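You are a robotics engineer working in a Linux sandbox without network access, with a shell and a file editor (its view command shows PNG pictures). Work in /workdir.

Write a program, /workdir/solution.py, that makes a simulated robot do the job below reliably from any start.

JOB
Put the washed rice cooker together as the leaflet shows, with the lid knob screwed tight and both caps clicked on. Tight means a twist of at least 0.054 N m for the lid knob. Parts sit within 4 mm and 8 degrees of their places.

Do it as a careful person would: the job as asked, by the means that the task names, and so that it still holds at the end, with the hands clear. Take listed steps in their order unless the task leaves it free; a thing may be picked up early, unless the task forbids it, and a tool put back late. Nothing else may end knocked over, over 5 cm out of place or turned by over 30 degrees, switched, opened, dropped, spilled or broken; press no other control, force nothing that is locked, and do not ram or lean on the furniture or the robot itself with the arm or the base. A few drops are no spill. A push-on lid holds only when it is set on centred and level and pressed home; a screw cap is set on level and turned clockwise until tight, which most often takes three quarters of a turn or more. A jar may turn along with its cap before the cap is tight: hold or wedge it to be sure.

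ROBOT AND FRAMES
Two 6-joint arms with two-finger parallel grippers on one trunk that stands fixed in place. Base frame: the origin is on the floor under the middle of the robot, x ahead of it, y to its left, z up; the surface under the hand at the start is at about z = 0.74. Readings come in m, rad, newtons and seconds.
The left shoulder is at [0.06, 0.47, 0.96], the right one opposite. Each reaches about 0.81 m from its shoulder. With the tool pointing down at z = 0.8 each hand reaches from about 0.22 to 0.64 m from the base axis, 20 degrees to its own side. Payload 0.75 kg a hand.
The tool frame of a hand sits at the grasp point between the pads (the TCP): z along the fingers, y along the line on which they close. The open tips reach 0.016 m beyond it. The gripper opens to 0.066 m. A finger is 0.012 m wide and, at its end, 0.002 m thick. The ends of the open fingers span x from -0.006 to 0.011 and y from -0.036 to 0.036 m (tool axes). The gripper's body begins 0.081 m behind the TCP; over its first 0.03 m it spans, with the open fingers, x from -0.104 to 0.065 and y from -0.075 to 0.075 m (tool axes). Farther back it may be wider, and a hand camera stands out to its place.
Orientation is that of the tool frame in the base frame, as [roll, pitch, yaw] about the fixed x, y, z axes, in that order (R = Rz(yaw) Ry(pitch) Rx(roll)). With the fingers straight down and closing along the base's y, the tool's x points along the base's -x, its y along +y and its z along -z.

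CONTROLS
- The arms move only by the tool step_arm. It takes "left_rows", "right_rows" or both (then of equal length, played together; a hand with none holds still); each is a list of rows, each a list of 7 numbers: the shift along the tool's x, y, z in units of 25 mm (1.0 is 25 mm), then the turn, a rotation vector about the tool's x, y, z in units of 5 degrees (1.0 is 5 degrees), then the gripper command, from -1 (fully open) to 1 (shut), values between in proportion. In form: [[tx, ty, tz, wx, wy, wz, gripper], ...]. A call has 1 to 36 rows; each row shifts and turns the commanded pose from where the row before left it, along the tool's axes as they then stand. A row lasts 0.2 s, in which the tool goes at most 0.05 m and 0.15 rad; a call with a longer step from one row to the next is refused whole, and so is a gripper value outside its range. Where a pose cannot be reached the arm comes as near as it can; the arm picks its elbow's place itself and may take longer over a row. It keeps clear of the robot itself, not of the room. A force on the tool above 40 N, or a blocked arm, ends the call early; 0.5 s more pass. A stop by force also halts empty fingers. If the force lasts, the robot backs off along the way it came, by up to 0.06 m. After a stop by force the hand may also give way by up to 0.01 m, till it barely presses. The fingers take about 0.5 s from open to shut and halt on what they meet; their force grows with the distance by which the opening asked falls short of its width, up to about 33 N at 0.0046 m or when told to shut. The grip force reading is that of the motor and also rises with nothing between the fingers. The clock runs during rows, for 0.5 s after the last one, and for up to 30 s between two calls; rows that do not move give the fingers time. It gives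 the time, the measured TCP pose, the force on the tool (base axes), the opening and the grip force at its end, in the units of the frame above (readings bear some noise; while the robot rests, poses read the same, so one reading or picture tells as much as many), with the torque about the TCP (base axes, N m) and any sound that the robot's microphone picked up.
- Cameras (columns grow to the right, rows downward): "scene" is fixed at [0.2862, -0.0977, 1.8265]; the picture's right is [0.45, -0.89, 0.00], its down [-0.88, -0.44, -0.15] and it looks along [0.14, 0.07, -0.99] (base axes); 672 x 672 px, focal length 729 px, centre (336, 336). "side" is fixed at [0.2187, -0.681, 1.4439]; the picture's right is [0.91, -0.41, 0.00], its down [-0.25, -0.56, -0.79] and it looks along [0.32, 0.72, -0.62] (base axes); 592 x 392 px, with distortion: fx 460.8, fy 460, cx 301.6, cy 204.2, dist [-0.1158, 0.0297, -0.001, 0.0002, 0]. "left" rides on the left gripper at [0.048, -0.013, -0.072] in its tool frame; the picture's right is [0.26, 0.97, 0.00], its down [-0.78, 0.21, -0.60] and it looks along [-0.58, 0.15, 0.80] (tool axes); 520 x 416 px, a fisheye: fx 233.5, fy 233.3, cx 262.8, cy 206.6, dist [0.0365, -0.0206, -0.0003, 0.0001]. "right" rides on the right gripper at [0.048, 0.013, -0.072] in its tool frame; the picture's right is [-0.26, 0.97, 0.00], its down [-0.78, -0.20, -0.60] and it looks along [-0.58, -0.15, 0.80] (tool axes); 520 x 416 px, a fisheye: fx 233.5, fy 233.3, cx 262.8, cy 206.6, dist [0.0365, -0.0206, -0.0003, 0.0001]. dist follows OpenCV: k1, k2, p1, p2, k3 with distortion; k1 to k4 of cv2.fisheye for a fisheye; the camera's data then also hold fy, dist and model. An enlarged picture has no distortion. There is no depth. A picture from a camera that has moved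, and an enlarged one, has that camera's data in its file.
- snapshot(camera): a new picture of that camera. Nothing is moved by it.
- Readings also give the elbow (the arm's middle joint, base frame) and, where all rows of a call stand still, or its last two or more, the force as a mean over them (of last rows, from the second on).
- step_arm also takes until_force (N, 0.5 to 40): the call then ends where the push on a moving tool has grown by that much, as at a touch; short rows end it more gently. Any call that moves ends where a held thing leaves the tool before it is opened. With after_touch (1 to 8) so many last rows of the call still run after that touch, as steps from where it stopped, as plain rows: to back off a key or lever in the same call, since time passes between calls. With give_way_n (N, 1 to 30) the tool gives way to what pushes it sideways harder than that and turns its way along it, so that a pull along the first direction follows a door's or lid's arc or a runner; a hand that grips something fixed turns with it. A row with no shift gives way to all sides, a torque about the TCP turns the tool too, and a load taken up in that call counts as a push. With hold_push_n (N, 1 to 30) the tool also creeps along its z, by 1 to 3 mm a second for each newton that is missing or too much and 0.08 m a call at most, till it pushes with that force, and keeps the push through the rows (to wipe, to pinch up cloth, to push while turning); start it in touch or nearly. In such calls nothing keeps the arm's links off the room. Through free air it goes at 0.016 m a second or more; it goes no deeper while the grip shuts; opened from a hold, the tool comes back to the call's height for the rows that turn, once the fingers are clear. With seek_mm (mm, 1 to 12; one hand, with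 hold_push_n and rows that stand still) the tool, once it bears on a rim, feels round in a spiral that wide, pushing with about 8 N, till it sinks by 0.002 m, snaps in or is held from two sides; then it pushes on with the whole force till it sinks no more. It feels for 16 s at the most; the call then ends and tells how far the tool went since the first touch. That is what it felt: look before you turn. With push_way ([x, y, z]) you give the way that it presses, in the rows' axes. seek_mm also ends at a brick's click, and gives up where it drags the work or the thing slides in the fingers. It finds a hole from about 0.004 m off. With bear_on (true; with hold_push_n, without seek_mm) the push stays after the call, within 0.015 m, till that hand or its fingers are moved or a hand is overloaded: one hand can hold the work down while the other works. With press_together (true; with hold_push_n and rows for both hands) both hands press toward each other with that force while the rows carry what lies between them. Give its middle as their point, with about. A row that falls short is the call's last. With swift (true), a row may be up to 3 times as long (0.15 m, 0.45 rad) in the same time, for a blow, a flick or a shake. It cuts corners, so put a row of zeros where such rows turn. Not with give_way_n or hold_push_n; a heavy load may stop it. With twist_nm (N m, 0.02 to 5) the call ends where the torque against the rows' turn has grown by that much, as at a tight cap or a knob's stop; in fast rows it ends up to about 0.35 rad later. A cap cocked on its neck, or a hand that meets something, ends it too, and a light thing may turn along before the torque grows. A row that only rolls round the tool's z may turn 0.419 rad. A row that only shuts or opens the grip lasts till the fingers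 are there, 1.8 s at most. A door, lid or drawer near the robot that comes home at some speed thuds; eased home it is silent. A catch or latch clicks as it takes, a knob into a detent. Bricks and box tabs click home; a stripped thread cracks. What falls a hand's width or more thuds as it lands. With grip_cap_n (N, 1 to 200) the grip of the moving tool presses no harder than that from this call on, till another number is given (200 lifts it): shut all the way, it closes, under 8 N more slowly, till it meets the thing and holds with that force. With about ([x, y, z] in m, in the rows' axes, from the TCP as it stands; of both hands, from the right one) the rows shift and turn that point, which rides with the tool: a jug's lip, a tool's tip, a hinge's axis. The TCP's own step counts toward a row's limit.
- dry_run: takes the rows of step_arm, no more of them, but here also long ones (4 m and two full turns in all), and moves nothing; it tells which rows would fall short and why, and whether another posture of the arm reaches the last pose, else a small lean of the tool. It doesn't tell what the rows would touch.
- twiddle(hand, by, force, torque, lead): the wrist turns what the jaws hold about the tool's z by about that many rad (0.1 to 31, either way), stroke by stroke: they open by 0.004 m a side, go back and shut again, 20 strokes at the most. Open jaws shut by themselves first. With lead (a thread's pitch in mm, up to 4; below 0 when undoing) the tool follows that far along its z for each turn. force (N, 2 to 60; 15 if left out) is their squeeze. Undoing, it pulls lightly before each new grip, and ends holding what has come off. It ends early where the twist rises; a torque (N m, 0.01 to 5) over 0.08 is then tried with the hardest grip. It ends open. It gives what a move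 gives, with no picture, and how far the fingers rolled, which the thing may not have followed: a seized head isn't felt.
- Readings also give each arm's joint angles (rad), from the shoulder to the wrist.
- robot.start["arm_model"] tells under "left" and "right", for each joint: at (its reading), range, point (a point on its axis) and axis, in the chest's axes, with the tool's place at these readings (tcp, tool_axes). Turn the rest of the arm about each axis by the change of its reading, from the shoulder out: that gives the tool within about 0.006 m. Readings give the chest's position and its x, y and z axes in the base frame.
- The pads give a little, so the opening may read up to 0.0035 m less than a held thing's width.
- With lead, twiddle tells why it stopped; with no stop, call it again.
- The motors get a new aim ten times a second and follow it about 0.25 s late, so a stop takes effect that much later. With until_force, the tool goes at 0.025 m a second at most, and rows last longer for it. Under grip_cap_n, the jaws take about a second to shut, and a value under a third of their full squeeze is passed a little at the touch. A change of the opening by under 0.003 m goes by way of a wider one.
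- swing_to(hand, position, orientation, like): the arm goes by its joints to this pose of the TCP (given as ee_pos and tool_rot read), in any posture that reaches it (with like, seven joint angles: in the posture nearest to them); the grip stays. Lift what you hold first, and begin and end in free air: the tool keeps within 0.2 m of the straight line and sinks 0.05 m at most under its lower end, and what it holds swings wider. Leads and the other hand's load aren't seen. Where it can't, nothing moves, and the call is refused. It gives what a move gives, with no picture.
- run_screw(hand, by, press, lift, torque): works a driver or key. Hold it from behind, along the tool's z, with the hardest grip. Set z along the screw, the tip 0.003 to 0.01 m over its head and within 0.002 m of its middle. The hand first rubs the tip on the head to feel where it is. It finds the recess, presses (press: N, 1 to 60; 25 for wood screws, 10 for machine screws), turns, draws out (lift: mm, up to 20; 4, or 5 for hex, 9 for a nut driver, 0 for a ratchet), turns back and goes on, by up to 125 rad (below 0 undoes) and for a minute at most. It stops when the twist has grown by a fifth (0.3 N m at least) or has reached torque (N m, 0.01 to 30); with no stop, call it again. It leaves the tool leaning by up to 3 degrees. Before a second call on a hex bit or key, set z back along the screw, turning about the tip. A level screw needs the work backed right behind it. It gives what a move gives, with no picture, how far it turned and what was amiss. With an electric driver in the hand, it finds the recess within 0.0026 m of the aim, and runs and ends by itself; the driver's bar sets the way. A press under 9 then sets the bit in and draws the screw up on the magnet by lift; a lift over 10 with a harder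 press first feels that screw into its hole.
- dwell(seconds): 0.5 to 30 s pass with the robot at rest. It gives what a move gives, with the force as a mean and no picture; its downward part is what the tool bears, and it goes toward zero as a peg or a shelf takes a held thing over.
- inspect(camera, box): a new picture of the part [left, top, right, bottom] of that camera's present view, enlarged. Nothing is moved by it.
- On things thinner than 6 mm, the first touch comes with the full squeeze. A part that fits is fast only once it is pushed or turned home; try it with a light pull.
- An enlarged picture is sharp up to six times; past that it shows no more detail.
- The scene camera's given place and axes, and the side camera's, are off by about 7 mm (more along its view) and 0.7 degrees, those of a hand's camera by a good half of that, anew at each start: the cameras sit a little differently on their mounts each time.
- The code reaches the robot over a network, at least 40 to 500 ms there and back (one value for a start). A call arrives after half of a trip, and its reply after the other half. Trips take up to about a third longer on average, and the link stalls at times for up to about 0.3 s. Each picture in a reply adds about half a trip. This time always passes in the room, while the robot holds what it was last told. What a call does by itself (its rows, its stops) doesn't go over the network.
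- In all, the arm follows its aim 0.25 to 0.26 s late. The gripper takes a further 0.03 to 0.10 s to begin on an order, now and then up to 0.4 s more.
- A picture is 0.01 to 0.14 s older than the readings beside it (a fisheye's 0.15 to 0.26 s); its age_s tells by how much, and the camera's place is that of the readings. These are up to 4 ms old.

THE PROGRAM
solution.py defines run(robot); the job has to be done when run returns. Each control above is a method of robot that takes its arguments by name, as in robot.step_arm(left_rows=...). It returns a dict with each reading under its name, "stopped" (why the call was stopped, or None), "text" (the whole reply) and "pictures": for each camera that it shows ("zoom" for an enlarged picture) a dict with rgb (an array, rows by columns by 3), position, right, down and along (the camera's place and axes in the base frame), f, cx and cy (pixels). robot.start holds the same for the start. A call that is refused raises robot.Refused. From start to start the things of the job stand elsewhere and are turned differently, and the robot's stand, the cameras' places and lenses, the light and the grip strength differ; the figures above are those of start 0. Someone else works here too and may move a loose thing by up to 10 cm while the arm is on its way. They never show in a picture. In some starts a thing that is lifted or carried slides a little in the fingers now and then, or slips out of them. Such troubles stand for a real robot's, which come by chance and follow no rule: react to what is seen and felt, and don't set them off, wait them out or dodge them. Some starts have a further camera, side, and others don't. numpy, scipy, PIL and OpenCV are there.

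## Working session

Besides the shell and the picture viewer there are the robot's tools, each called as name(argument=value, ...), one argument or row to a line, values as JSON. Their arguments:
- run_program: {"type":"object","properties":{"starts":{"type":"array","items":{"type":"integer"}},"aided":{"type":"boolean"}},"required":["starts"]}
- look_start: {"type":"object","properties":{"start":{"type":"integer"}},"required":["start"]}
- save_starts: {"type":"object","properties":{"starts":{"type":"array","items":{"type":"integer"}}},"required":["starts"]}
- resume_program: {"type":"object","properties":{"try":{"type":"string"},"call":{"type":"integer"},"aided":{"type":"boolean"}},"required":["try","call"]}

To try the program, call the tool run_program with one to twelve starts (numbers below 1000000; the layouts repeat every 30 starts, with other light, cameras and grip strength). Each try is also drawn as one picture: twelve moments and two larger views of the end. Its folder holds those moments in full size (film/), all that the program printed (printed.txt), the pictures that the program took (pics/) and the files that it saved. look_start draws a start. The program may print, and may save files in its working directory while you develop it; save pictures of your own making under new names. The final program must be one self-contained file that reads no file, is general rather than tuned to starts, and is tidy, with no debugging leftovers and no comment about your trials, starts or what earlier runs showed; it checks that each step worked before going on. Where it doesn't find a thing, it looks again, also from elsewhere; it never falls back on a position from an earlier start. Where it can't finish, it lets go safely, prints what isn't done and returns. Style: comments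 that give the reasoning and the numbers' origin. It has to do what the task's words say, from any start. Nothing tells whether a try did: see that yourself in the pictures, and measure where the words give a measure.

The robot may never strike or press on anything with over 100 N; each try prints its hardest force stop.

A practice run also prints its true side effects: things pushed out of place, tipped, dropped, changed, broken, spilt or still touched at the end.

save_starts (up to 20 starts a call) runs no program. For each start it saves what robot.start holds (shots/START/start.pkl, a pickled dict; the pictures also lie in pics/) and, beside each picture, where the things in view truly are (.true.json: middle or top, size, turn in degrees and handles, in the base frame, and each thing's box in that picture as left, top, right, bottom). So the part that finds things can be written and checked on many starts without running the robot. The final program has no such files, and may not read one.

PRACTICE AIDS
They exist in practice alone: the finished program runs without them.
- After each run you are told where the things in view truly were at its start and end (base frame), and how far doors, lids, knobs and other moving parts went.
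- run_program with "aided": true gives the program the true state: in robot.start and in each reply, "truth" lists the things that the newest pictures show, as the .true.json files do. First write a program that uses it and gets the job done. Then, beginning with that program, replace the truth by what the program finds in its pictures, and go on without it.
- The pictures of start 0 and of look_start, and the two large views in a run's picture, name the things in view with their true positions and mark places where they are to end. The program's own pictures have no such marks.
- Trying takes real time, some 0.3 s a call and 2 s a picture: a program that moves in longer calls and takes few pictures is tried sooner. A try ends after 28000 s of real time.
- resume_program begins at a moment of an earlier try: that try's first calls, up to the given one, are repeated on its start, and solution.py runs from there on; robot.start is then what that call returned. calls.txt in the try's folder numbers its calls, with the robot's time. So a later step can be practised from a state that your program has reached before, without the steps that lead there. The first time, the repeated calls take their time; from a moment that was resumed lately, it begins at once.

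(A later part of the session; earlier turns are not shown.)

```bash
cd /workdir && cat src/90_job.py; cat dev/hook.py; cat dev/build.py; cat exp/full.py
```

```text
# ---------------------------------------------------------------- the job

THREAD = 1080 * DEG  # the knob starts 3 mm above its seat and sinks 1 mm a turn


class Job(Hands):
    """Fits the parts in the leaflet's order and checks each."""

    def __init__(self, robot):
        super().__init__(robot)
        self.fast = set()  # the caps that have snapped, and the knob once it is tight
        self.wound = 0.0  # how far the knob has been screwed on

    def prepare(self):
        """Finds the cooker, learns the arms' errors, and finds the parts, the large ones first."""
        for arm in self.arms:
            arm.follow([self.rest_joints(arm)])
        if not any(self.find_cooker(radius) for radius in (0.09, 0.05, 0.14)):
            raise Trouble('the cooker is not to be seen')
        self.things['unknown'] = Thing('unknown', Shape().block(cuboid(-300, 200, -400, 400, 0, 150), spacing=0), np.eye(4))
        for arm in self.arms:
            self.calibrate(arm)
            self.park(arm)
        del self.things['unknown']
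        TAG[0] = 'survey'
        for part in sorted(self.parts, key=lambda part: -part.radius):
            with contextlib.suppress(Trouble):  # it is looked for again when its turn comes
                self.find(part)

    def bring_home(self, part):
        """Makes the next move that the part needs."""
        goal = raised(self.home(part), part.proud)
        if part.name == 'lid':
            goal = goal @ spin(Z * 3 * DEG)  # the knob will drag it round by about as much
        moves = plan(self.arms, part, self.obstacles(part.name), goal)
        if part.name == 'vent cap' and (not moves or moves[-1].cost > VENT_LIMIT) and abs(self.lid_turn()) < 0.5:
            return self.screw(self.handy_turn(part))
        if not moves:
            raise Trouble(f'no way to take the {part.name} to its place')
        note('=====', part.name, *[desc(m) for m in moves])
        try:
            held = self.take(part, moves[0])
            if held:
                self.put(part, moves[0], held)
        except Trouble:
            part.shun(moves[0].row)
            raise

    def lid_turn(self):
        return wrap(heading(self.things['lid'].pose[:3, 0]) - heading(self.things['cooker'].pose[:3, 0]))

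    def lid_shift(self):
        return norm((self.things['lid'].pose - self.things['cooker'].pose)[:2, 3])

    def handy_turn(self, cap):
        """Behind the knob the vent may be out of reach. This is the turn of the lid that brings it best to hand."""
        lid, costs = self.things['lid'], {}
        for angle in np.array([-60, 60, -90, 90, -120, 120]) * DEG:
            turned = lid.at(lid.pose @ spin(Z * (angle - self.lid_turn())))
            goal = raised(turned.pose @ inverse(lid.home) @ cap.home, cap.proud)
            moves = plan(self.arms, cap, self.obstacles(cap.name, 'lid') + [turned], goal)
            costs[angle] = sum(move.cost + MOVE_COST for move in moves) + abs(angle) if moves else np.inf
        note('handy', costs)
        return min(costs, key=costs.get)

    def screw(self, wanted=0.0):
        """Screws the knob tight, and leaves the lid centred and at the wanted turn.

        The lid is held by nothing but its friction under the hand's push, so it turns along as soon as the twist
        passes that friction's. This shows that the knob is tight and keeps the thread from harm.
        """
        TAG[0] = 'screw'
        self.sight_lid()
        proven = False
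        for count in range(18):
            before = self.lid_turn()
            off = wrap(before - wanted)
            if proven and abs(off) < (10 if wanted else 3.5) * DEG:
                if wanted or self.lid_shift() < (1.6 + 0.1 * count) * MM:  # well within the 4 mm that are asked
                    return
                self.turn_knob(0, 4)
                self.sight_lid()
                note('CENTRED', self.lid_turn() / DEG, self.lid_shift() * 1e3); tr(self)
                continue
            if 'lid knob' not in self.fast:
                angle, push = -np.clip(max(THREAD - self.wound + 5 * DEG, (self.wound - THREAD) / 2), 15 * DEG, 330 * DEG), 6
            elif off > 4 * DEG:
                angle, push = -off, 10
            else:  # back, with no push, to a little beyond its place, so that the last turn is a tightening one
                angle, push = 8 * DEG - off, 0
            turned = self.turn_knob(angle, push)
            self.sight_lid()
            followed = wrap(self.lid_turn() - before - turned / 2) + turned / 2
            self.wound -= turned - followed
            note('TURNED', np.array([turned, followed, self.wound, self.lid_turn()]) / DEG, 'centre', (self.things['lid'].pose - self.things['cooker'].pose)[:2, 3] * 1e3); tr(self)
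            proven = push > 6 and followed / turned > 0.6
            if followed / turned > 0.6 or -followed > 4 * DEG - 0.02 * turned:
                self.fast.add('lid knob')
            else:
                self.fast.discard('lid knob')
        raise Trouble('the knob would not come tight with the lid in place')

    def fasten(self, part):
        """Screws or clicks on a part that sits in its place."""
        if part.name == 'lid knob':
            self.screw()
        if part.name.endswith('cap') and part.name not in self.fast:
            if not any('snap' in arm.heard for arm in self.arms):
                self.press(part)
            self.fast.add(part.name)
        if part.name == 'vent cap' and 'lid knob' in self.fast:
            self.sight_lid()
            note('LID', self.lid_turn() / DEG, self.lid_shift() * 1e3); tr(self)
            if abs(self.lid_turn()) > 4.5 * DEG or self.lid_shift() > 2.8 * MM:
                self.screw()

    def fit(self, part, look):
        """Goes on with a part, after a look at it, until it is in its place and fast. Tells whether it is."""
        troubles = []
        for arm in self.arms:
            arm.heard = ''
        for _ in range(14):
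            try:
                if look:
                    TAG[0] = 'check'
                    self.check_cooker()
                    look(part)
                    look = None
                if self.seated(part):
                    self.settle(part)
                    self.fasten(part)
                    return True
                self.fast.discard(part.name)
                self.bring_home(part)
            except (Trouble, self.robot.Refused, np.linalg.LinAlgError) as trouble:
                print(f'{part.name}: {trouble}.'); note('TROUBLE', trouble)
                self.recover()
                look = self.find
                troubles.append(str(trouble))
                if troubles.count(str(trouble)) > 4:
                    break
        return False

    def work(self):
        """Fits all parts, then looks over the ones that show. Gives the names of those that are not done."""
        done = {'cooker': True}
        for part in self.parts:
            done[part.name] = done[part.base] and self.fit(part, self.check)
            note('FIT', part.name, done[part.name], self.fast); tr(self, part.name); save_state(self, f's{self.parts.index(part) + 1}.pkl')
        TAG[0] = 'review'
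        self.check_cooker()
        for part in self.parts:
            if done[part.name] and part.name not in ('inner pot', 'steam basket', 'lid') and self.strayed(part):
                done[part.name] = self.fit(part, self.find)
        return [name for name in done if not done[name]]

    def recover(self):
        """Sets down what a hand still holds where it came from, and frees both hands."""
        if self.in_hand:
            arm, held, origin = self.in_hand
            self.in_hand = None
            try:
                arm.check_hold(arm.width)
                tool = origin @ inverse(held.pose)
                arm.line(raised(arm.pose(), held.depth + 0.01), pace=0.012)
                self.come_over(arm, raised(tool, held.depth + 0.02), held)
                if held.name == 'paddle' and tilt(origin) < 0.3:  # it came from its stand, and would fall beside it
                    any(self.seat(arm, tool, held.pose[:3, 3], 0.032, attempt) for attempt in range(3))
                else:
                    arm.lower(tool, PAD, 1.5 * MM)
            except Trouble:
                pass
        for arm in self.arms:
            for _ in range(3):
                try:
                    if not self.parked(arm):
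                        arm.set_fingers(arm.width + 0.008)
                        arm.line(backed(arm.pose(), 0.04), pace=0.012)
                        self.park(arm)
                    break
                except Trouble:
                    pass


def run(robot):
    job = Job(robot)
    try:
        job.prepare()
        left = job.work()
    except (Trouble, robot.Refused) as trouble:
        print(f'Stopped: {trouble}.')
        left = [part.name for part in job.parts if not job.seated(part)]
    job.recover()
    print('Not done: ' + ', '.join(left) + '.' if left else 'The rice cooker is put together.')
import pickle,time,sys,traceback,copy
np.set_printoptions(precision=1,suppress=True,linewidth=170)
LOG=[];_T0=time.time();_NOTES=open('notes.txt','w');_CALLS=[0]
def note(*a):
    print('[%d %.0fs]'%(_CALLS[0],time.time()-_T0),*a,file=_NOTES,flush=True)
_view=Arm.view
def _v(self,box=None):
    v=_view(self,box);LOG.append(dict(kind='view',cam=self.name,n=_CALLS[0],rgb=v.rgb,lens={k:getattr(v,k) for k in('size','focal','centre','fisheye','dist','pose')},tool=v.tool,creep=v.tool[:3,3]-self.pose()[:3,3],width=self.width,joints=self.joints,tag=TAG[0]));return v
Arm.view=_v
_sview=Cell.scene_view
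def _s(self,*a,**k):
    v=_sview(self,*a,**k)
    if v: LOG.append(dict(kind='view',cam='scene',n=_CALLS[0],rgb=v.rgb,lens={k:getattr(v,k) for k in('size','focal','centre','fisheye','dist','pose')},tag=TAG[0]))
    return v
Cell.scene_view=_s
TAG=['']
class Spy:
    def __init__(s,r): s.r=r;s.start=r.start;s.Refused=r.Refused;s.truth={t['name']:t for t in r.start.get('truth',[])}
    def __getattr__(s,k):
        def f(**a):
            _CALLS[0]+=1;r=getattr(s.r,k)(**a)
            for t in r.get('truth') or []: s.truth[t['name']]=t
            if k not in('snapshot','inspect'):
                LOG.append(dict(kind=k,n=_CALLS[0],args=a,reply={x:y for x,y in r.items() if x!='pictures'},tag=TAG[0]))
                extra=[l for l in r['text'].split('\n') if not l.startswith(('stops so far','time','left_','right_','chest','left joints','right joints','stops so far'))]
                extra=[l for l in extra if l]
                if extra or r['stopped']: note('   >>',r['stopped'],'|'.join(extra)[:400])
            return r
        return f
def mark(views,shape,pose):
    for v in views:
        for e in LOG[::-1]:
            if e['kind']=='view' and e['rgb'] is v.rgb: e.setdefault('marks',[]).append(v.edges(shape,pose)[2]);break
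def save_state(c,name,**more):
    plain=lambda o:{k:v for k,v in o.__dict__.items() if isinstance(v,(np.ndarray,float,int,str,set))or k=='sightings'}
    pickle.dump(dict(objs=[plain(o) for o in [c]+c.arms],things={k:t.pose for k,t in c.things.items()},flat={p.name:p.lies_flat for p in c.parts},start=START[0],more=more),open(name,'wb'))
    note('SAVED',name,'after call',_CALLS[0])
def load_state(robot,name,cls=None):
    d=pickle.load(open(name,'rb'));now=robot.start;robot.start=START[0]=d['start']
    c=(cls or Job)(robot);robot.start=now
    for o,x in zip([c]+c.arms,d['objs']): o.__dict__.update(x)
    c.scene_lens.pose=c.scene_fix@c.scene_given;c.things.pop('unknown',0)
    c.things['stand']=Thing('stand',stand_shape());c.things['trunk']=Thing('trunk', Shape().block(cuboid(-200, 195, -700, 700, 500, 820), spacing=0))
    for k,p in d['things'].items():
        if k in c.things: c.things[k].pose=p
    if 'stand' not in d['things']: del c.things['stand']
    for a in c.arms: a.take_reading(now)
    for p in c.parts: p.lies_flat=d.get('flat',{}).get(p.name,True)
    for a in c.arms: a.heard=''
    c.more=d['more'];return c
START=[None]
_run=run
def run(robot):
    robot=Spy(robot)
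    if 'arm_model' in robot.start and 'scene' in robot.start.get('pictures',{}): pickle.dump(robot.start,open('start.pkl','wb'));START[0]=robot.start
    try: experiment(robot)
    except Exception: note(traceback.format_exc())
    finally: note('end');pickle.dump(LOG,open('log2.pkl','wb'))
TN={'lid':'cooker lid','paddle':'rice paddle'}
def set_truth(c,robot,parts):
    T=robot.truth;ck=np.r_[np.array(T['rice cooker']['centre'][:2])-[-.015,.011],.75];c.things.pop('unknown',0)
    for part in parts:
        t=T[TN.get(part.name,part.name)]
        R=turns(Z,(t['yaw']+90)*DEG);tl=t['tilt']*DEG
        if t['tilt']==90: R=R@turn((X if part.name=='paddle holder' else Y)*tl)
        elif t['tilt']>5: R=turn(Y*tl*(1 if part.name=='lid' else -1))@R
        part.pose=frame(R,np.array(t['centre'])-ck-R@part.middle);c.things[part.name]=part;part.lies_flat=t['tilt'] in(0,90) and t['centre'][2]<.80
    c.things['stand']=Thing('stand',stand_shape(),shift([-.16,-.276,0]));c.things['trunk']=Thing('trunk', Shape().block(cuboid(-200, 195, -700, 700, 500, 820), spacing=0),c.arms[0].base)
def begin(robot):
    c=Job(robot)
    for a in c.arms: a.follow([c.rest_joints(a)])
    c.find_cooker(.09)
    for a in c.arms:
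        c.calibrate(a);c.travel(a,c.rest_joints(a))
    return c

def st(a,tag=''):
    r=a.reply;T=a.pose();f=r.get(a.name+'_mean force',r[a.name+'_contact_force'])
    note(tag,'pad',carry(T,PAD)*1e3,'w %.1f gf %.0f'%(a.width*1e3,r[a.name+'_grasp_force']),'F',np.array(f),'M',np.array(r[a.name+'_ft_torque'])*100)
def desc(m):
    f=lambda T:'%d@%d'%((np.pi-tilt(T))/DEG,heading(T[:3,2])/DEG)
    return f"{m.arm.name[0].upper()}w{m.width*1e3:.0f}:{f(m.pick)}>{f(m.drop)}"
def up(T,h): return shift(Z*h)@T

def tr(c,tag=''):
    T=c.robot.truth
    if T: note('   truth',tag,*[f"{k[:9]} {np.array(T[k]['centre'])*1e3} y{T[k]['yaw']} t{T[k]['tilt']};" for k in ([TN.get(tag,tag)] if tag else ['lid knob','cooker lid','steam basket','inner pot'])+['rice cooker'] if k in T])
import sys,glob
src=''.join(open(f).read() for f in sorted(glob.glob('/workdir/src/*.py')))
if len(sys.argv)>1: src+='\n\n'+open('/workdir/dev/hook.py').read()+open(sys.argv[1]).read()
open('/workdir/solution.py','w').write(src)
def experiment(robot): _run(robot)
```

```bash
cd /workdir && cat src/10_math.py src/30_view.py src/40_arm.py
```

```text
import contextlib
import copy
import itertools

import cv2
import numpy as np
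from scipy.optimize import least_squares, nnls
from scipy.spatial import ConvexHull
from scipy.spatial.transform import Rotation

MM = 1e-3
DEG = np.pi / 180
X, Y, Z = np.eye(3)


# ---------------------------------------------------------------- poses

def turn(vector):
    return cv2.Rodrigues(np.asarray(vector, float))[0]


def turn_vector(matrix):
    return Rotation.from_matrix(matrix[:3, :3]).as_rotvec()


def turns(axis, angles):
    """Rotation matrices about one axis."""
    cross = np.cross(np.eye(3), axis)
    angles = np.asarray(angles, float)[..., None, None]
    return np.eye(3) + np.sin(angles) * cross + (1 - np.cos(angles)) * (cross @ cross)


def frame(rotation=np.eye(3), place=(0, 0, 0)):
    """A pose, or a stack of poses."""
    pose = np.zeros(np.broadcast_shapes(rotation.shape[:-2], np.shape(place)[:-1]) + (4, 4))
    pose[..., :3, :3], pose[..., :3, 3], pose[..., 3, 3] = rotation, place, 1
    return pose


def shift(vector):
    return frame(place=vector)


def spin(vector):
    return frame(turn(vector))


def inverse(pose):
    back = pose[..., :3, :3].swapaxes(-1, -2)
    return frame(back, -(back @ pose[..., :3, 3:])[..., 0])


def carry(pose, points):
    if pose.ndim > 2:
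        return points @ pose[..., :3, :3].swapaxes(-1, -2) + pose[..., None, :3, 3]
    return np.asarray(points, float) @ pose[:3, :3].T + pose[:3, 3]


def nudged(pose, step):
    """The pose shifted by step[:3] and turned about its own origin by step[3:], in the outer axes."""
    return frame(turn(step[3:]) @ pose[:3, :3], pose[:3, 3] + step[:3])


def gap(a, b):
    """The step that takes pose a to pose b (see nudged)."""
    return np.r_[b[:3, 3] - a[:3, 3], turn_vector(b[:3, :3] @ a[:3, :3].T)]


def norm(vectors):
    return np.linalg.norm(vectors, axis=-1)


def unit(vectors):
    return vectors / (norm(vectors)[..., None] + 1e-12)


def dot(a, b):
    return (a * b).sum(-1)


def heading(vector):
    return np.arctan2(vector[..., 1], vector[..., 0])


def wrap(angle, period=2 * np.pi):
    return (angle + period / 2) % period - period / 2


def tilt(pose):
    return np.arccos(np.clip(pose[..., 2, 2], -1, 1))



def between(a, b, count):
    """Poses on the straight way from a to b, without a."""
    return np.array([nudged(a, gap(a, b) * share) for share in np.arange(1, count + 1) / count])


def tool_pose(place, course, lean=0.0):
    """Fingers down, then leant so that they point along the course. The hand's camera is on the near side."""
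    return frame(turns(Z, course) @ turns(Y, np.pi - lean), place)

# ---------------------------------------------------------------- pictures

PIXEL_ORIGIN = 0.5  # the cameras' data count from a pixel's corner, arrays from its middle
EDGE_STEP = 0.12  # a step in brightness of this share counts as half an edge
SEEN, SURE = 0.22, 0.32  # a fit's score is 0.35 to 0.65 on the right thing, and below 0.22 on none
HUES = np.array([[1, 0, 0], [-1, 1, 1], [0, -1, 0]], np.float32)


class Lens:
    """A camera's projection and its pose in the world."""

    def __init__(self, picture):
        self.size = np.array(picture['rgb'].shape[1::-1])
        self.focal = np.array([picture['f'], picture.get('fy', picture['f'])])
        self.centre = np.array([picture['cx'], picture['cy']]) - PIXEL_ORIGIN
        self.fisheye = picture.get('model') == 'fisheye'
        self.dist = np.array(picture.get('dist', np.zeros(5)), float)
        axes = np.column_stack([picture['right'], picture['down'], picture['along']])
        self.pose = frame(Rotation.from_matrix(axes).as_matrix(), picture['position'])

    @property
    def eye(self):
        return self.pose[:3, 3]

    def pixels(self, points):
        local = (points - self.eye) @ self.pose[:3, :3]
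        k = self.dist
        if self.fisheye:
            off_axis = norm(local[..., :2]) + 1e-12
            angle = np.arctan2(off_axis, local[..., 2])
            flat = local[..., :2] * (angle * np.polyval([*k[3::-1], 1], angle ** 2) / off_axis)[..., None]
        else:
            flat = local[..., :2] / np.maximum(local[..., 2:], 1e-4)
            flat = flat * np.polyval([k[1], k[0], 1], np.minimum(dot(flat, flat), 1.5))[..., None]
        return flat * self.focal + self.centre

    def rays(self, pixels):
        """Sight lines through pixels of a picture without distortion."""
        flat = (np.asarray(pixels, float) - self.centre) / self.focal
        return np.concatenate([flat, np.ones_like(flat[..., :1])], -1) @ self.pose[:3, :3].T

    def on_level(self, pixels, height):
        ray = self.rays(pixels)
        return self.eye + ray * ((height - self.eye[2]) / ray[..., 2:])

    def box_around(self, point, radius):
        """The square of the picture that holds a ball, moved inside the borders; None if the ball is out of view."""
        middle = self.pixels(point)
        if (point - self.eye) @ self.pose[:3, 2] < 0.01 or not self.shows(middle):
            return None
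        half = np.clip(self.focal[0] * np.arctan(radius / norm(point - self.eye)), 20, self.size.min() / 2 - 1)
        middle = np.clip(middle, half, self.size - half)
        return [int(b) for b in (*(middle - half), *(middle + half))]

    def shows(self, pixels, margin=3):
        inside = ((pixels > margin) & (pixels < self.size - 1 - margin)).all(-1)
        if self.fisheye:
            inside &= norm(pixels - self.centre) < 1.08 * self.focal[0]  # the picture's round border
        return inside


def sample(image, pixels):
    flat = np.ascontiguousarray(pixels.reshape(len(pixels), -1, 2), np.float32)
    values = cv2.remap(image, flat, None, cv2.INTER_LINEAR, borderMode=cv2.BORDER_REPLICATE)
    return values.reshape(pixels.shape[:-1] + image.shape[2:])


class View(Lens):
    """A picture prepared for finding edges. `screens` lists (shape, pose) of what may stand in the way."""

    def __init__(self, picture):
        super().__init__(picture)
        self.rgb = np.ascontiguousarray(picture['rgb'])
        self.screens = []
        # In the logarithm an edge in shadow is as strong as in the light; the offset keeps the grain down.
        self.tone = np.log(cv2.GaussianBlur(self.rgb.astype(np.float32), (0, 0), 0.8) + 14)
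        self.blurred = {}

    def slopes(self, blur):
        """Gradients along columns and rows, of the brightness and of two colour differences."""
        if blur not in self.blurred:
            mix = np.array([[0.33, 0.34, 0.33], [1.0, -1.0, 0], [0.4, 0.4, -0.8]], np.float32)
            image = cv2.GaussianBlur(self.tone @ mix.T, (0, 0), blur)
            scale = np.hypot(blur, 1.2) * 2.5 / 8  # a sharp step of 1 then gives a slope of about 1
            self.blurred[blur] = [cv2.Sobel(image, -1, 1 - i, i, scale=scale) for i in (0, 1)]
        return self.blurred[blur]

    def strength(self, pixels, normals, blur):
        """How clearly an edge with these normals shows at these pixels, from 0 to nearly 1."""
        by_x, by_y = (sample(s, pixels) for s in self.slopes(blur))
        normals = normals.reshape(len(normals), *[1] * (pixels.ndim - 2), 2).astype(np.float32)
        across = norm(by_x * normals[..., :1] + by_y * normals[..., 1:])
        along = norm(by_y * normals[..., :1] - by_x * normals[..., 1:])
        step = np.maximum(across - along, 0)
        return step / (step + EDGE_STEP)

    def edges(self, shape, pose, spacing=3.0):
        """The visible edge samples of a shape: their index, world points, pixels and normals in the picture."""
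        eye = carry(inverse(pose), self.eye)
        point, tangent, outside, facing, _ = shape.outline(eye)
        world = carry(pose, point)
        pixels = self.pixels(world)
        index = np.flatnonzero(facing & self.shows(pixels))
        index = index[~shape.hides(eye, outside[index])]
        for other, place in self.screens:
            if other is not shape and len(index):
                back = inverse(place)
                index = index[~other.hides(carry(back, self.eye), carry(back @ pose, outside[index]))]
        along = unit(self.pixels(world[index] + 1e-4 * tangent[index] @ pose[:3, :3].T) - pixels[index])
        # Samples that crowd in the picture tell nothing new.
        cell = np.column_stack([pixels[index] // spacing, abs(along[:, 0]) > 0.7])
        first = np.sort(np.unique(cell, axis=0, return_index=True)[1])
        index, along = index[first], along[first]
        return index, world[index], pixels[index], along[:, ::-1] * [1, -1]

    def match(self, pixels, normals, reach):
        """For each sample: the offset along its normal to the likeliest edge within reach, and its strength."""
        blur = 0.7 if reach < 7 else 1.5 if reach < 16 else 3.0
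        offsets = np.linspace(-reach, reach, 25)
        lines = pixels[:, None] + offsets[:, None] * normals[:, None]
        aside = normals[:, None, ::-1] * [1, -1] * (1 + blur)
        profile = sum(self.strength(lines + k * aside, normals, blur) for k in (-1, 0, 1)) / 3
        left, here, right = profile[:, :-2], profile[:, 1:-1], profile[:, 2:]
        worth = here * ((here >= left) & (here > right)) * np.exp(-1.5 * (offsets[1:-1] / reach) ** 2)
        best = np.arange(len(pixels)), worth.argmax(1)
        between = (right - left)[best] / (2 * (2 * here - left - right)[best] + 1e-9)
        return offsets[1:-1][best[1]] + np.clip(between, -0.5, 0.5) * reach / 12, here[best] * (worth[best] > 0)

    def rates(self, world, normals, origin):
        """Pixels along each normal per step (see nudged) of a pose with this origin."""
        here = self.pixels(world)
        by_shift = np.column_stack([dot(self.pixels(world + 1e-5 * axis) - here, normals) for axis in (X, Y, Z)]) / 1e-5
        return np.hstack([by_shift, np.cross(world - origin, by_shift)])

    def coloured(self, colour, white):
        """The pixels that pass a test of their red to green, green to blue and brightness (logarithms, against a grey)."""
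        return colour(*np.moveaxis(self.tone @ HUES - white, -1, 0)).astype(np.float32)

    def cover(self, thing, pose):
        """The pixels within a thing's outline."""
        corners = cv2.convexHull(np.clip(self.pixels(carry(pose, thing.shape.skin)), -5e3, 5e3).astype(np.int32))
        return cv2.fillConvexPoly(np.zeros(self.rgb.shape[:2], np.float32), corners, 1.0)

    def scale(self, point):
        """Pixels per metre at that point."""
        return self.focal[0] / norm(point - self.eye)


class Fit:
    """A pose found in pictures: how well the edges agree (0 to 1) and what they tell of it (an inverse covariance)."""

    def __init__(self, pose, score, info, count):
        self.pose, self.score, self.info, self.count = pose, score, info, count
        # A wrong pose may score well by the few edges that it shows; the right one has more of them agree.
        self.evidence = (score - SEEN) * count


def doubts(pose, pivot, sizes):
    """The spread (see refine) of a pose that may shift along the pivot's axes and turn about them by these sizes."""
    axes = pivot[:3, :3].T
    steps = np.block([[axes, 0 * axes], [np.cross(axes, pose[:3, 3] - pivot[:3, 3]), axes]])
    return steps.T * sizes


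def refine(views, shape, pose, spread, reaches=(12, 8, 5, 3, 3), anchor=None):
    """Moves a shape (or one for each view) onto the edges in the views.

    `spread` is the doubt about the anchor pose: 3 shifts and 3 turns, or six likely steps as columns.
    """
    shapes = shape if isinstance(shape, list) else [shape] * len(views)
    anchor = pose if anchor is None else anchor
    spread = np.diag(spread) if np.ndim(spread) == 1 else spread
    prior = np.linalg.inv(spread @ spread.T)
    info, weight = np.zeros((6, 6)), np.zeros(0)
    for reach in reaches:
        rows = []
        for view, shape in zip(views, shapes):
            _, world, pixels, normals = view.edges(shape, pose)
            if len(world):
                rows.append((view.rates(world, normals, pose[:3, 3]), *view.match(pixels, normals, reach)))
        if not rows:
            return Fit(pose, 0.0, info, 0)
        rates, offsets, strength = (np.concatenate(column) for column in zip(*rows))
        step, pull = np.zeros(6), prior @ gap(pose, anchor)
        for width in (1.0, 0.6, 0.4, 0.3, 0.3):
            weight = strength / (1 + ((offsets - rates @ step) / max(width * reach, 1.2)) ** 2) ** 2
            # Neighbouring samples share their error, so all of them count as some 40 with a pixel of noise.
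            trust = weight * min(1, 80 / len(weight)) / max(1, reach / 5) ** 2
            info = rates.T @ (rates * trust[:, None])
            step = np.linalg.solve(info + prior, rates.T @ (offsets * trust) + pull)
        pose = nudged(pose, step)
    return Fit(pose, weight.mean(), info, len(weight))


def slides(view, shape, pose, radius, count=3, level=False, steps=24):
    """The best few poses among shifts of up to `radius` across the view (or along the level, as on a table)."""
    _, world, pixels, normals = view.edges(shape, pose, spacing=6)
    if len(world) < 6:
        return []
    keep = np.unique(np.linspace(0, len(world) - 1, 160).astype(int))
    middle = world.mean(0)
    span = max(radius * view.scale(middle), 4)
    pitch = max(span / steps, 2.0)
    ticks = np.arange(-int(span / pitch), int(span / pitch) + 1) * pitch
    moves = np.stack(np.meshgrid(ticks, ticks), -1)
    blur = 1.5 if pitch < 3 else 3.0 if pitch < 6 else 5.0
    worth = view.strength(pixels[keep, None, None] + moves, normals[keep], blur).mean(0)
    peaks = np.argwhere(worth >= cv2.dilate(worth, np.ones((3, 3))))
    peaks = peaks[np.argsort(-worth[tuple(peaks.T)])[:count]]
    basis = np.array([X, Y]) if level else np.linalg.svd((middle - view.eye)[None])[2][1:]
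    rate = (view.pixels(middle + 1e-4 * basis) - view.pixels(middle)) / 1e-4
    return [(worth[tuple(p)], shift(moves[tuple(p)] @ np.linalg.inv(rate) @ basis) @ pose) for p in peaks]


def locate(views, shape, guesses, spread, radius, count=3, level=False):
    """The best fit of a shape near any of the guessed poses. The search runs in the first view."""
    starts = [s for guess in guesses for s in slides(views[0], shape, guess, radius, count, level)]
    starts = [pose for _, pose in sorted(starts, key=lambda s: -s[0])[:count]] or guesses[:1]
    fits = [refine(views, shape, start, spread, (14, 9, 6, 4)) for start in starts]
    best = max(fits, key=lambda f: f.score)
    return refine(views, shape, best.pose, spread, (5, 3, 3), anchor=starts[fits.index(best)])



# ---------------------------------------------------------------- arms

# Link lengths from robot.start["arm_model"]: the upper arm is 0.3 m long with a 0.06 m kink.
UPPER_ARM, KINK, FOREARM, HAND = np.hypot(0.3, 0.06), np.arctan2(0.06, 0.3), 0.3, 0.1997
REAL_JOINTS = [0, 1, 3, 4, 5, 6]  # the third of the seven readings is a dummy
# Friction gives each joint a play: half of the way that its aim must go back before it follows (rad, measured).
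< truncated lines 333-400 >
...= turns(Z, self.sign * q[0])
        elbow = self.shoulder + UPPER_ARM * (waist @ turns(Y, q[1] + KINK))[..., 2]
        fore = waist @ turns(Y, q[1] + q[2])
        wrist = elbow + FOREARM * fore[..., 2]
        hand = fore @ turns(Z, self.sign * q[3]) @ turns(Y, q[4]) @ turns(Z, self.sign * q[5])
        return elbow, wrist, frame(hand, wrist + HAND * hand[..., 2])

    def unfold(self, pose, straightest=KINK):
        """The joints of an arm without errors for a pose in the base frame, or as near to it as that elbow allows."""
        wrist = pose[..., :3, 3] - HAND * pose[..., :3, 2] - self.shoulder
        span = np.minimum(norm(wrist), abs(UPPER_ARM + FOREARM * np.exp(1j * (straightest - KINK))))
        rise = np.arccos(np.clip((UPPER_ARM ** 2 + span ** 2 - FOREARM ** 2) / (2 * UPPER_ARM * span), -1, 1))
        bend = np.arccos(np.clip((span ** 2 - UPPER_ARM ** 2 - FOREARM ** 2) / (2 * UPPER_ARM * FOREARM), -1, 1))
        upper = np.arctan2(norm(wrist[..., :2]), wrist[..., 2]) - rise
        hand = (turns(Z, heading(wrist)) @ turns(Y, upper + bend)).swapaxes(-1, -2) @ pose[..., :3, :3]
        return np.stack([self.sign * heading(wrist), upper - KINK, bend + KINK, self.sign * heading(hand[..., 2]),
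                         tilt(hand), self.sign * np.arctan2(hand[..., 2, 1], -hand[..., 2, 0])], -1)

    def set_errors(self, errors):
        self.errors = errors
        self.origin = nudged(np.eye(4), errors[9:15]) @ self.base
        self.tool = nudged(np.eye(4), errors[15:])

    def bent(self, joints):
        """What each joint truly has more than it reads: its zero's error and its sag under the arm's weight."""
        upper, fore = joints[..., 1] + KINK, joints[..., 1] + joints[..., 2]
        hand = np.sin(fore) * np.cos(joints[..., 4]) + np.cos(fore) * np.sin(joints[..., 4]) * np.cos(joints[..., 3])
        more = np.zeros(joints.shape) + self.errors[:6]
        more[..., 1] += self.errors[6] * (0.5 * np.sin(upper) + 0.3 * np.sin(fore) - 0.5)
        more[..., 2] += self.errors[7] * (np.sin(fore) - 1 + 0.2 * hand)
        more[..., 4] += self.errors[8] * hand
        return more

    def pose(self, joints=None):
        joints = self.joints if joints is None else joints
        return self.origin @ self.links(joints + self.bent(joints))[2] @ self.tool

    def solve(self, poses):
        true = self.unfold(inverse(self.origin) @ poses @ inverse(self.tool), self.low[2] - 0.05 + self.errors[2])
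        return true - self.bent(true - self.bent(true))

    def room(self, joints):
        """How far the joints are from their ends (rad); below zero is out of reach."""
        return np.minimum(joints - self.low, self.high - joints).min(-1) - 0.04

    def learn(self, joints, fit):
        """Takes in a sighting of the fixed things, which showed them at fit.pose instead of at the origin."""
        # The model can't follow the arm more closely than 0.4 mm and 0.1 degrees at the hand.
        seen = inverse(fit.pose) @ self.pose(joints)
        lever = np.eye(6)
        lever[:3, 3:] = np.cross(seen[:3, 3], np.eye(3))
        doubt = lever @ np.linalg.inv(fit.info + np.eye(6)) @ lever.T + np.diag([0.4 * MM] * 3 + [0.1 * DEG] * 3) ** 2
        self.sightings.append((joints, seen, np.linalg.cholesky(np.linalg.inv(doubt)).T))

        def misfit(errors):
            self.set_errors(errors)
            return np.concatenate([errors / ARM_DOUBT] + [w @ gap(s, self.pose(q)) for q, s, w in self.sightings])

        self.set_errors(least_squares(misfit, self.errors, x_scale=ARM_DOUBT, loss='soft_l1', f_scale=2.5).x)

    # -- moves

    def take_reading(self, reply):
        self.reply = reply
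        # The pose is given more finely than the joints are.
        rotation = Rotation.from_euler('xyz', reply[self.name + '_tool_rot']).as_matrix()
        self.read_pose = frame(rotation, reply[self.name + '_ee_pos'])
        self.joints = self.unfold(self.read_pose)
        self.width = reply[self.name + '_width']

    def reaches(self, joints):
        """How far the elbow, the wrist and the tool stand out from the shoulder."""
        elbow, wrist, tool = self.links(joints)
        outward = turns(Z, self.sign * joints[..., 0])[..., 0]
        return np.stack([dot(p - self.shoulder, outward) for p in (elbow, wrist, tool[..., :3, 3])], -1)

    def sag(self, joints):
        return (self.reaches(joints) @ SAG_PER_M)[..., None] * SHOULDER

    def play(self, joints):
        return PLAY + PLAY_PER_SAG * self.sag(joints)

    def strain(self, joints, push):
        """The further lead of the shoulder that presses the hand down by so many newtons."""
        return push * self.reaches(joints)[..., 2:] / SHOULDER_STIFFNESS * SHOULDER

    def row(self, step=np.zeros(6)):
        return [*map(float, step[:3] / 0.025), *map(float, step[3:] / (5 * DEG)), float(1 - 2 * self.opening / OPEN)]

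    def send(self, rows, **options):
        for first in range(0, len(rows), 36):
            self.take_reading(self.robot.step_arm(**{self.name + '_rows': rows[first:first + 36]}, **options))
            self.heard += ' '.join(line for line in self.reply['text'].splitlines() if line.startswith('heard'))
            if self.reply['stopped'] or 'out of reach' in self.reply['text']:
                self.lead = self.sag(self.joints)  # both set the aim to the reading
                raise Trouble(self.reply['stopped'] or 'the arm fell short')

    def follow(self, path, pace=0.045, rest=2, push=0.0, **options):
        """Goes through the joint postures of the path, at most `pace` metres a row, making up for the joints' play."""
        start, self.balked = self.joints, 0.0
        path = np.vstack([start, np.clip(path, self.low - 0.06 * ELBOW, self.high)])
        path = np.vstack([start] + [np.linspace(a, b, int(abs(b - a).max() / 0.02) + 2)[1:]
                                    for a, b in zip(path, path[1:])])
        turned, slacks = start, [np.clip(self.lead / self.play(start), -1, 1)]
        for joints in path[1:]:
            moved = abs(joints - turned) > 3e-4
            slacks.append(np.where(moved, np.sign(joints - turned), slacks[-1]))
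            turned = np.where(moved, joints, turned)
        aims = path + self.play(path) * slacks + self.strain(path, push)
        self.drive(np.vstack([start + self.lead, aims[1:]]), pace, rest, **options)
        play = self.play(self.joints)
        self.lead = np.where(SHOULDER * push, self.lead, np.clip(self.lead, -play, play))
        # A shoulder that has just moved freely is at the end of its play, however wide that is here.
        way, since = slacks[-1][1], np.flatnonzero(np.r_[True, np.array(slacks)[1:, 1] != slacks[-1][1]])[-1]
        asked, went = way * (path[-1, 1] - path[since, 1]), way * (self.joints[1] - path[since, 1])
        if not push and went > max(2e-3, min(0.5 * asked, 0.008)):
            self.lead[1] = way * play[1]

    def drive(self, aims, pace, rest, **options):
        """Leads the joints' aims through these postures, of which the first is the present aim."""
        last, aims = aims[-1], aims - self.sag(aims)
        poses = self.links(aims)[2]
        steps = np.array([gap(a, b) for a, b in zip(poses, poses[1:])])
        cost = np.max([norm(steps[:, :3]) / pace, norm(steps[:, 3:]) / min(0.14, 6 * pace),
                       abs(np.diff(aims, axis=0)).max(1) / 0.2], 0)
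        way = np.r_[0, np.cumsum(cost + 1e-9)]
        # The first and the last row of a long way are half as long, which spares what is carried a jolt.
        sizes = np.ones(int(np.ceil(way[-1]))) if way[-1] < 3 else np.r_[0.5, np.ones(int(way[-1])), 0.5]
        marks = np.r_[0, np.cumsum(sizes)] / sizes.sum() * way[-1]
        poses = self.links(np.column_stack([np.interp(marks, way, column) for column in aims.T]))[2]
        rows = [self.row(gap(np.eye(4), inverse(a) @ b)) for a, b in zip(poses, poses[1:])]
        self.send(rows + [self.row()] * rest, **options)
        self.lead = last - self.joints

    def rates(self, point):
        """The step (see nudged) of a point of the tool for each radian of each joint, as columns."""
        poses = self.pose(self.joints + np.vstack([np.zeros(6), 1e-5 * np.eye(6)])) @ shift(point)
        return np.column_stack([gap(poses[0], pose) for pose in poses[1:]]) / 1e-5

    def miss(self, goal, point):
        return gap(self.pose() @ shift(point), goal @ shift(point))

    def creep(self, miss, point, far=False, push=0.0, gain=1.0):
        """Adds to the joints' aims what makes up a small miss (see nudged) of a point of the tool.

        The shoulder has so much play that it serves only to come down from afar and to press by `push` newtons.
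        The other joints do the rest at the cost of a slight tilt: a degree weighs as much as half a millimetre.
        """
        weights = np.array([1, 1, 0.35] + [0.1 if far else 0.03] * 3)
        rates = weights[:, None] * self.rates(point)
        for free in (1 - SHOULDER * (not far), 1 - SHOULDER):
            change = np.linalg.lstsq(np.vstack([rates * free, 0.012 * np.eye(6)]), np.r_[weights * miss, np.zeros(6)], rcond=None)[0]
            if change[1] >= 0:
                break
        play = self.play(self.joints)
        lead = np.where(abs(change) > 3e-4, np.sign(change) * play, self.lead)
        # An idle shoulder's aim is drawn back into its play, where the robot's own unrest can't move it.
        lead[1] = (play + self.strain(self.joints, push))[1] if push or change[1] > 3e-4 else min(lead[1], play[1] - 0.008)
        step = np.where(SHOULDER, 1, gain) * change + PLAY_SHARE * (lead - self.lead)
        height, asked = carry(self.pose(), point)[2], -gain * miss[2]
        self.drive(self.joints + self.lead + np.outer([0, 1], step), 0.008, 2)
        went = height - carry(self.pose(), point)[2]
        self.lead, self.balked = lead, max(self.balked * (went < 0.4 * abs(asked)) + asked - max(went, 0), 0)

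    def ease(self, point):
        """Takes back the steps down that the hand could not follow, and with them its push."""
        if self.balked > 2 * MM:
            self.creep(np.r_[Z * self.balked, 0, 0, 0], point)

    def lower(self, goal, point, height=0.0, within=0.8 * MM, way=Z, floor=-np.inf):
        """Comes down along a way, in ever shorter steps, till a point of the tool is that high over its place at the goal.

        Every step lands a millimetre or so off by chance, so less is asked after some. A point that gets
        below the height `floor` has slipped into its place, and is left there.
        """
        for count in range(12):
            miss = self.miss(goal, point)
            above, aside, slack = -miss[2] - height, miss[:3] - way * miss[2], max(0.25 + 0.15 * count, 1)
            if -miss[2] < floor or (max(abs(above) / (1.5 * MM), norm(aside) / within) < slack and norm(miss[3:]) < 4 * DEG):
                break
            if self.balked > 0.012:
                self.ease(point)
                raise Trouble('something is in the way')
            far = above > 4 * MM
            miss[:3] = aside - way * (min(0.6 * above, 0.03) if far else above)
            self.creep(miss, point, far, gain=0.8)
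        return self.miss(goal, point)

    def sink(self, goal, point, free):
        """Goes down till a point of the tool is at its place or rests on something, and gives the height left.

        Below the height `free` nothing is expected before the goal, so the steps are longer there.
        """
        for _ in range(20):
            miss = self.miss(goal, point)
            height = -miss[2]
            if height < 1 * MM or self.balked > 6 * MM:
                break
            far = 7 * MM < height < free and self.balked < 4 * MM
            miss[2] = -min(0.6 * height, 0.01) if far else -min(height + 1 * MM, 3.5 * MM)
            self.creep(miss, point, far)
            note('   sink', self.miss(goal, point) * 1e3, 'balk %.1f' % (self.balked * 1e3), 'Fz', self.reply[self.name + '_contact_force'][2])
        self.ease(point)
        return height

    def line(self, pose, **options):
        """Goes straight to the pose."""
        here = self.pose()
        self.follow(self.solve(between(here, pose, int(norm(gap(here, pose)[:3]) / 0.01) + 1)), **options)

    def set_fingers(self, opening, **options):
        self.opening = float(np.clip(opening, 0, OPEN))
        self.send([self.row()] * 2, **options)

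    def check_hold(self, width):
        """The pads give by up to 3.5 mm; empty fingers shut to almost nothing, and press just as hard."""
        if not (max(width - 4.5 * MM, 0.8 * MM) < self.width < width + 2.5 * MM and self.reply[self.name + '_grasp_force'] > 10):
            raise Trouble('the fingers do not hold it')

    def grip(self, width):
        self.set_fingers(0)
        if self.reply[self.name + '_grasp_force'] < 20:  # the gripper is sometimes slow to begin
            self.set_fingers(0)
        self.check_hold(width)

    # -- the hand's camera

    def eye_pose(self, tool=None):
        return (self.pose() if tool is None else tool) @ self.mount @ self.camera

    def view(self, box=None):
        """A picture, placed by the arm's model."""
        if box is None:
            reply = self.robot.snapshot(camera=self.name)
        else:
            reply = self.robot.inspect(camera=self.name, box=[int(b) for b in box])
        view = View(reply['pictures'][self.name if box is None else 'zoom'])
        view.pose, view.tool = self.eye_pose(), self.pose()
        view.screens = [(finger_screen(self.width), view.tool)]
        return view

    def close_view(self, point=None, radius=None):
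        """An enlarged picture of a ball in the world, if the camera has it in view. Without a ball, the whole picture."""
        if point is None:
            return self.view()
        self.lens.pose = self.eye_pose()
        box = self.lens.box_around(point, radius)
        return None if box is None else self.view(box)

    def find_fingers(self):
        """The camera sits a few millimetres off on its mount; the fingers in its pictures tell how."""
        views, shapes = [], []
        for opening in (0.028, OPEN):
            self.set_fingers(opening)
            view = self.view(FINGER_BOX)
            view.pose, view.screens = inverse(self.pose()) @ view.pose, []
            views.append(view)
            shapes.append(finger_edges(self.width))
        spread = [6 * MM] * 3 + [0.4 * DEG] * 3
        starts = [pose for depth in range(-16, 17, 4) for _, pose in
                  slides(views[0], shapes[0], shift(unit(PAD - views[0].eye) * depth * MM), 14 * MM, 2)]
        fit = max((refine(views, shapes, start, spread, (20, 14, 9, 6, 4, 3), np.eye(4)) for start in starts),
                  key=lambda f: f.score)
        if fit.score > 0.4:
            self.mount = inverse(fit.pose) @ self.mount
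        return fit


FINGER_BOX = (150, 90, 380, 320)  # the part of a hand's picture that holds the open fingers
```

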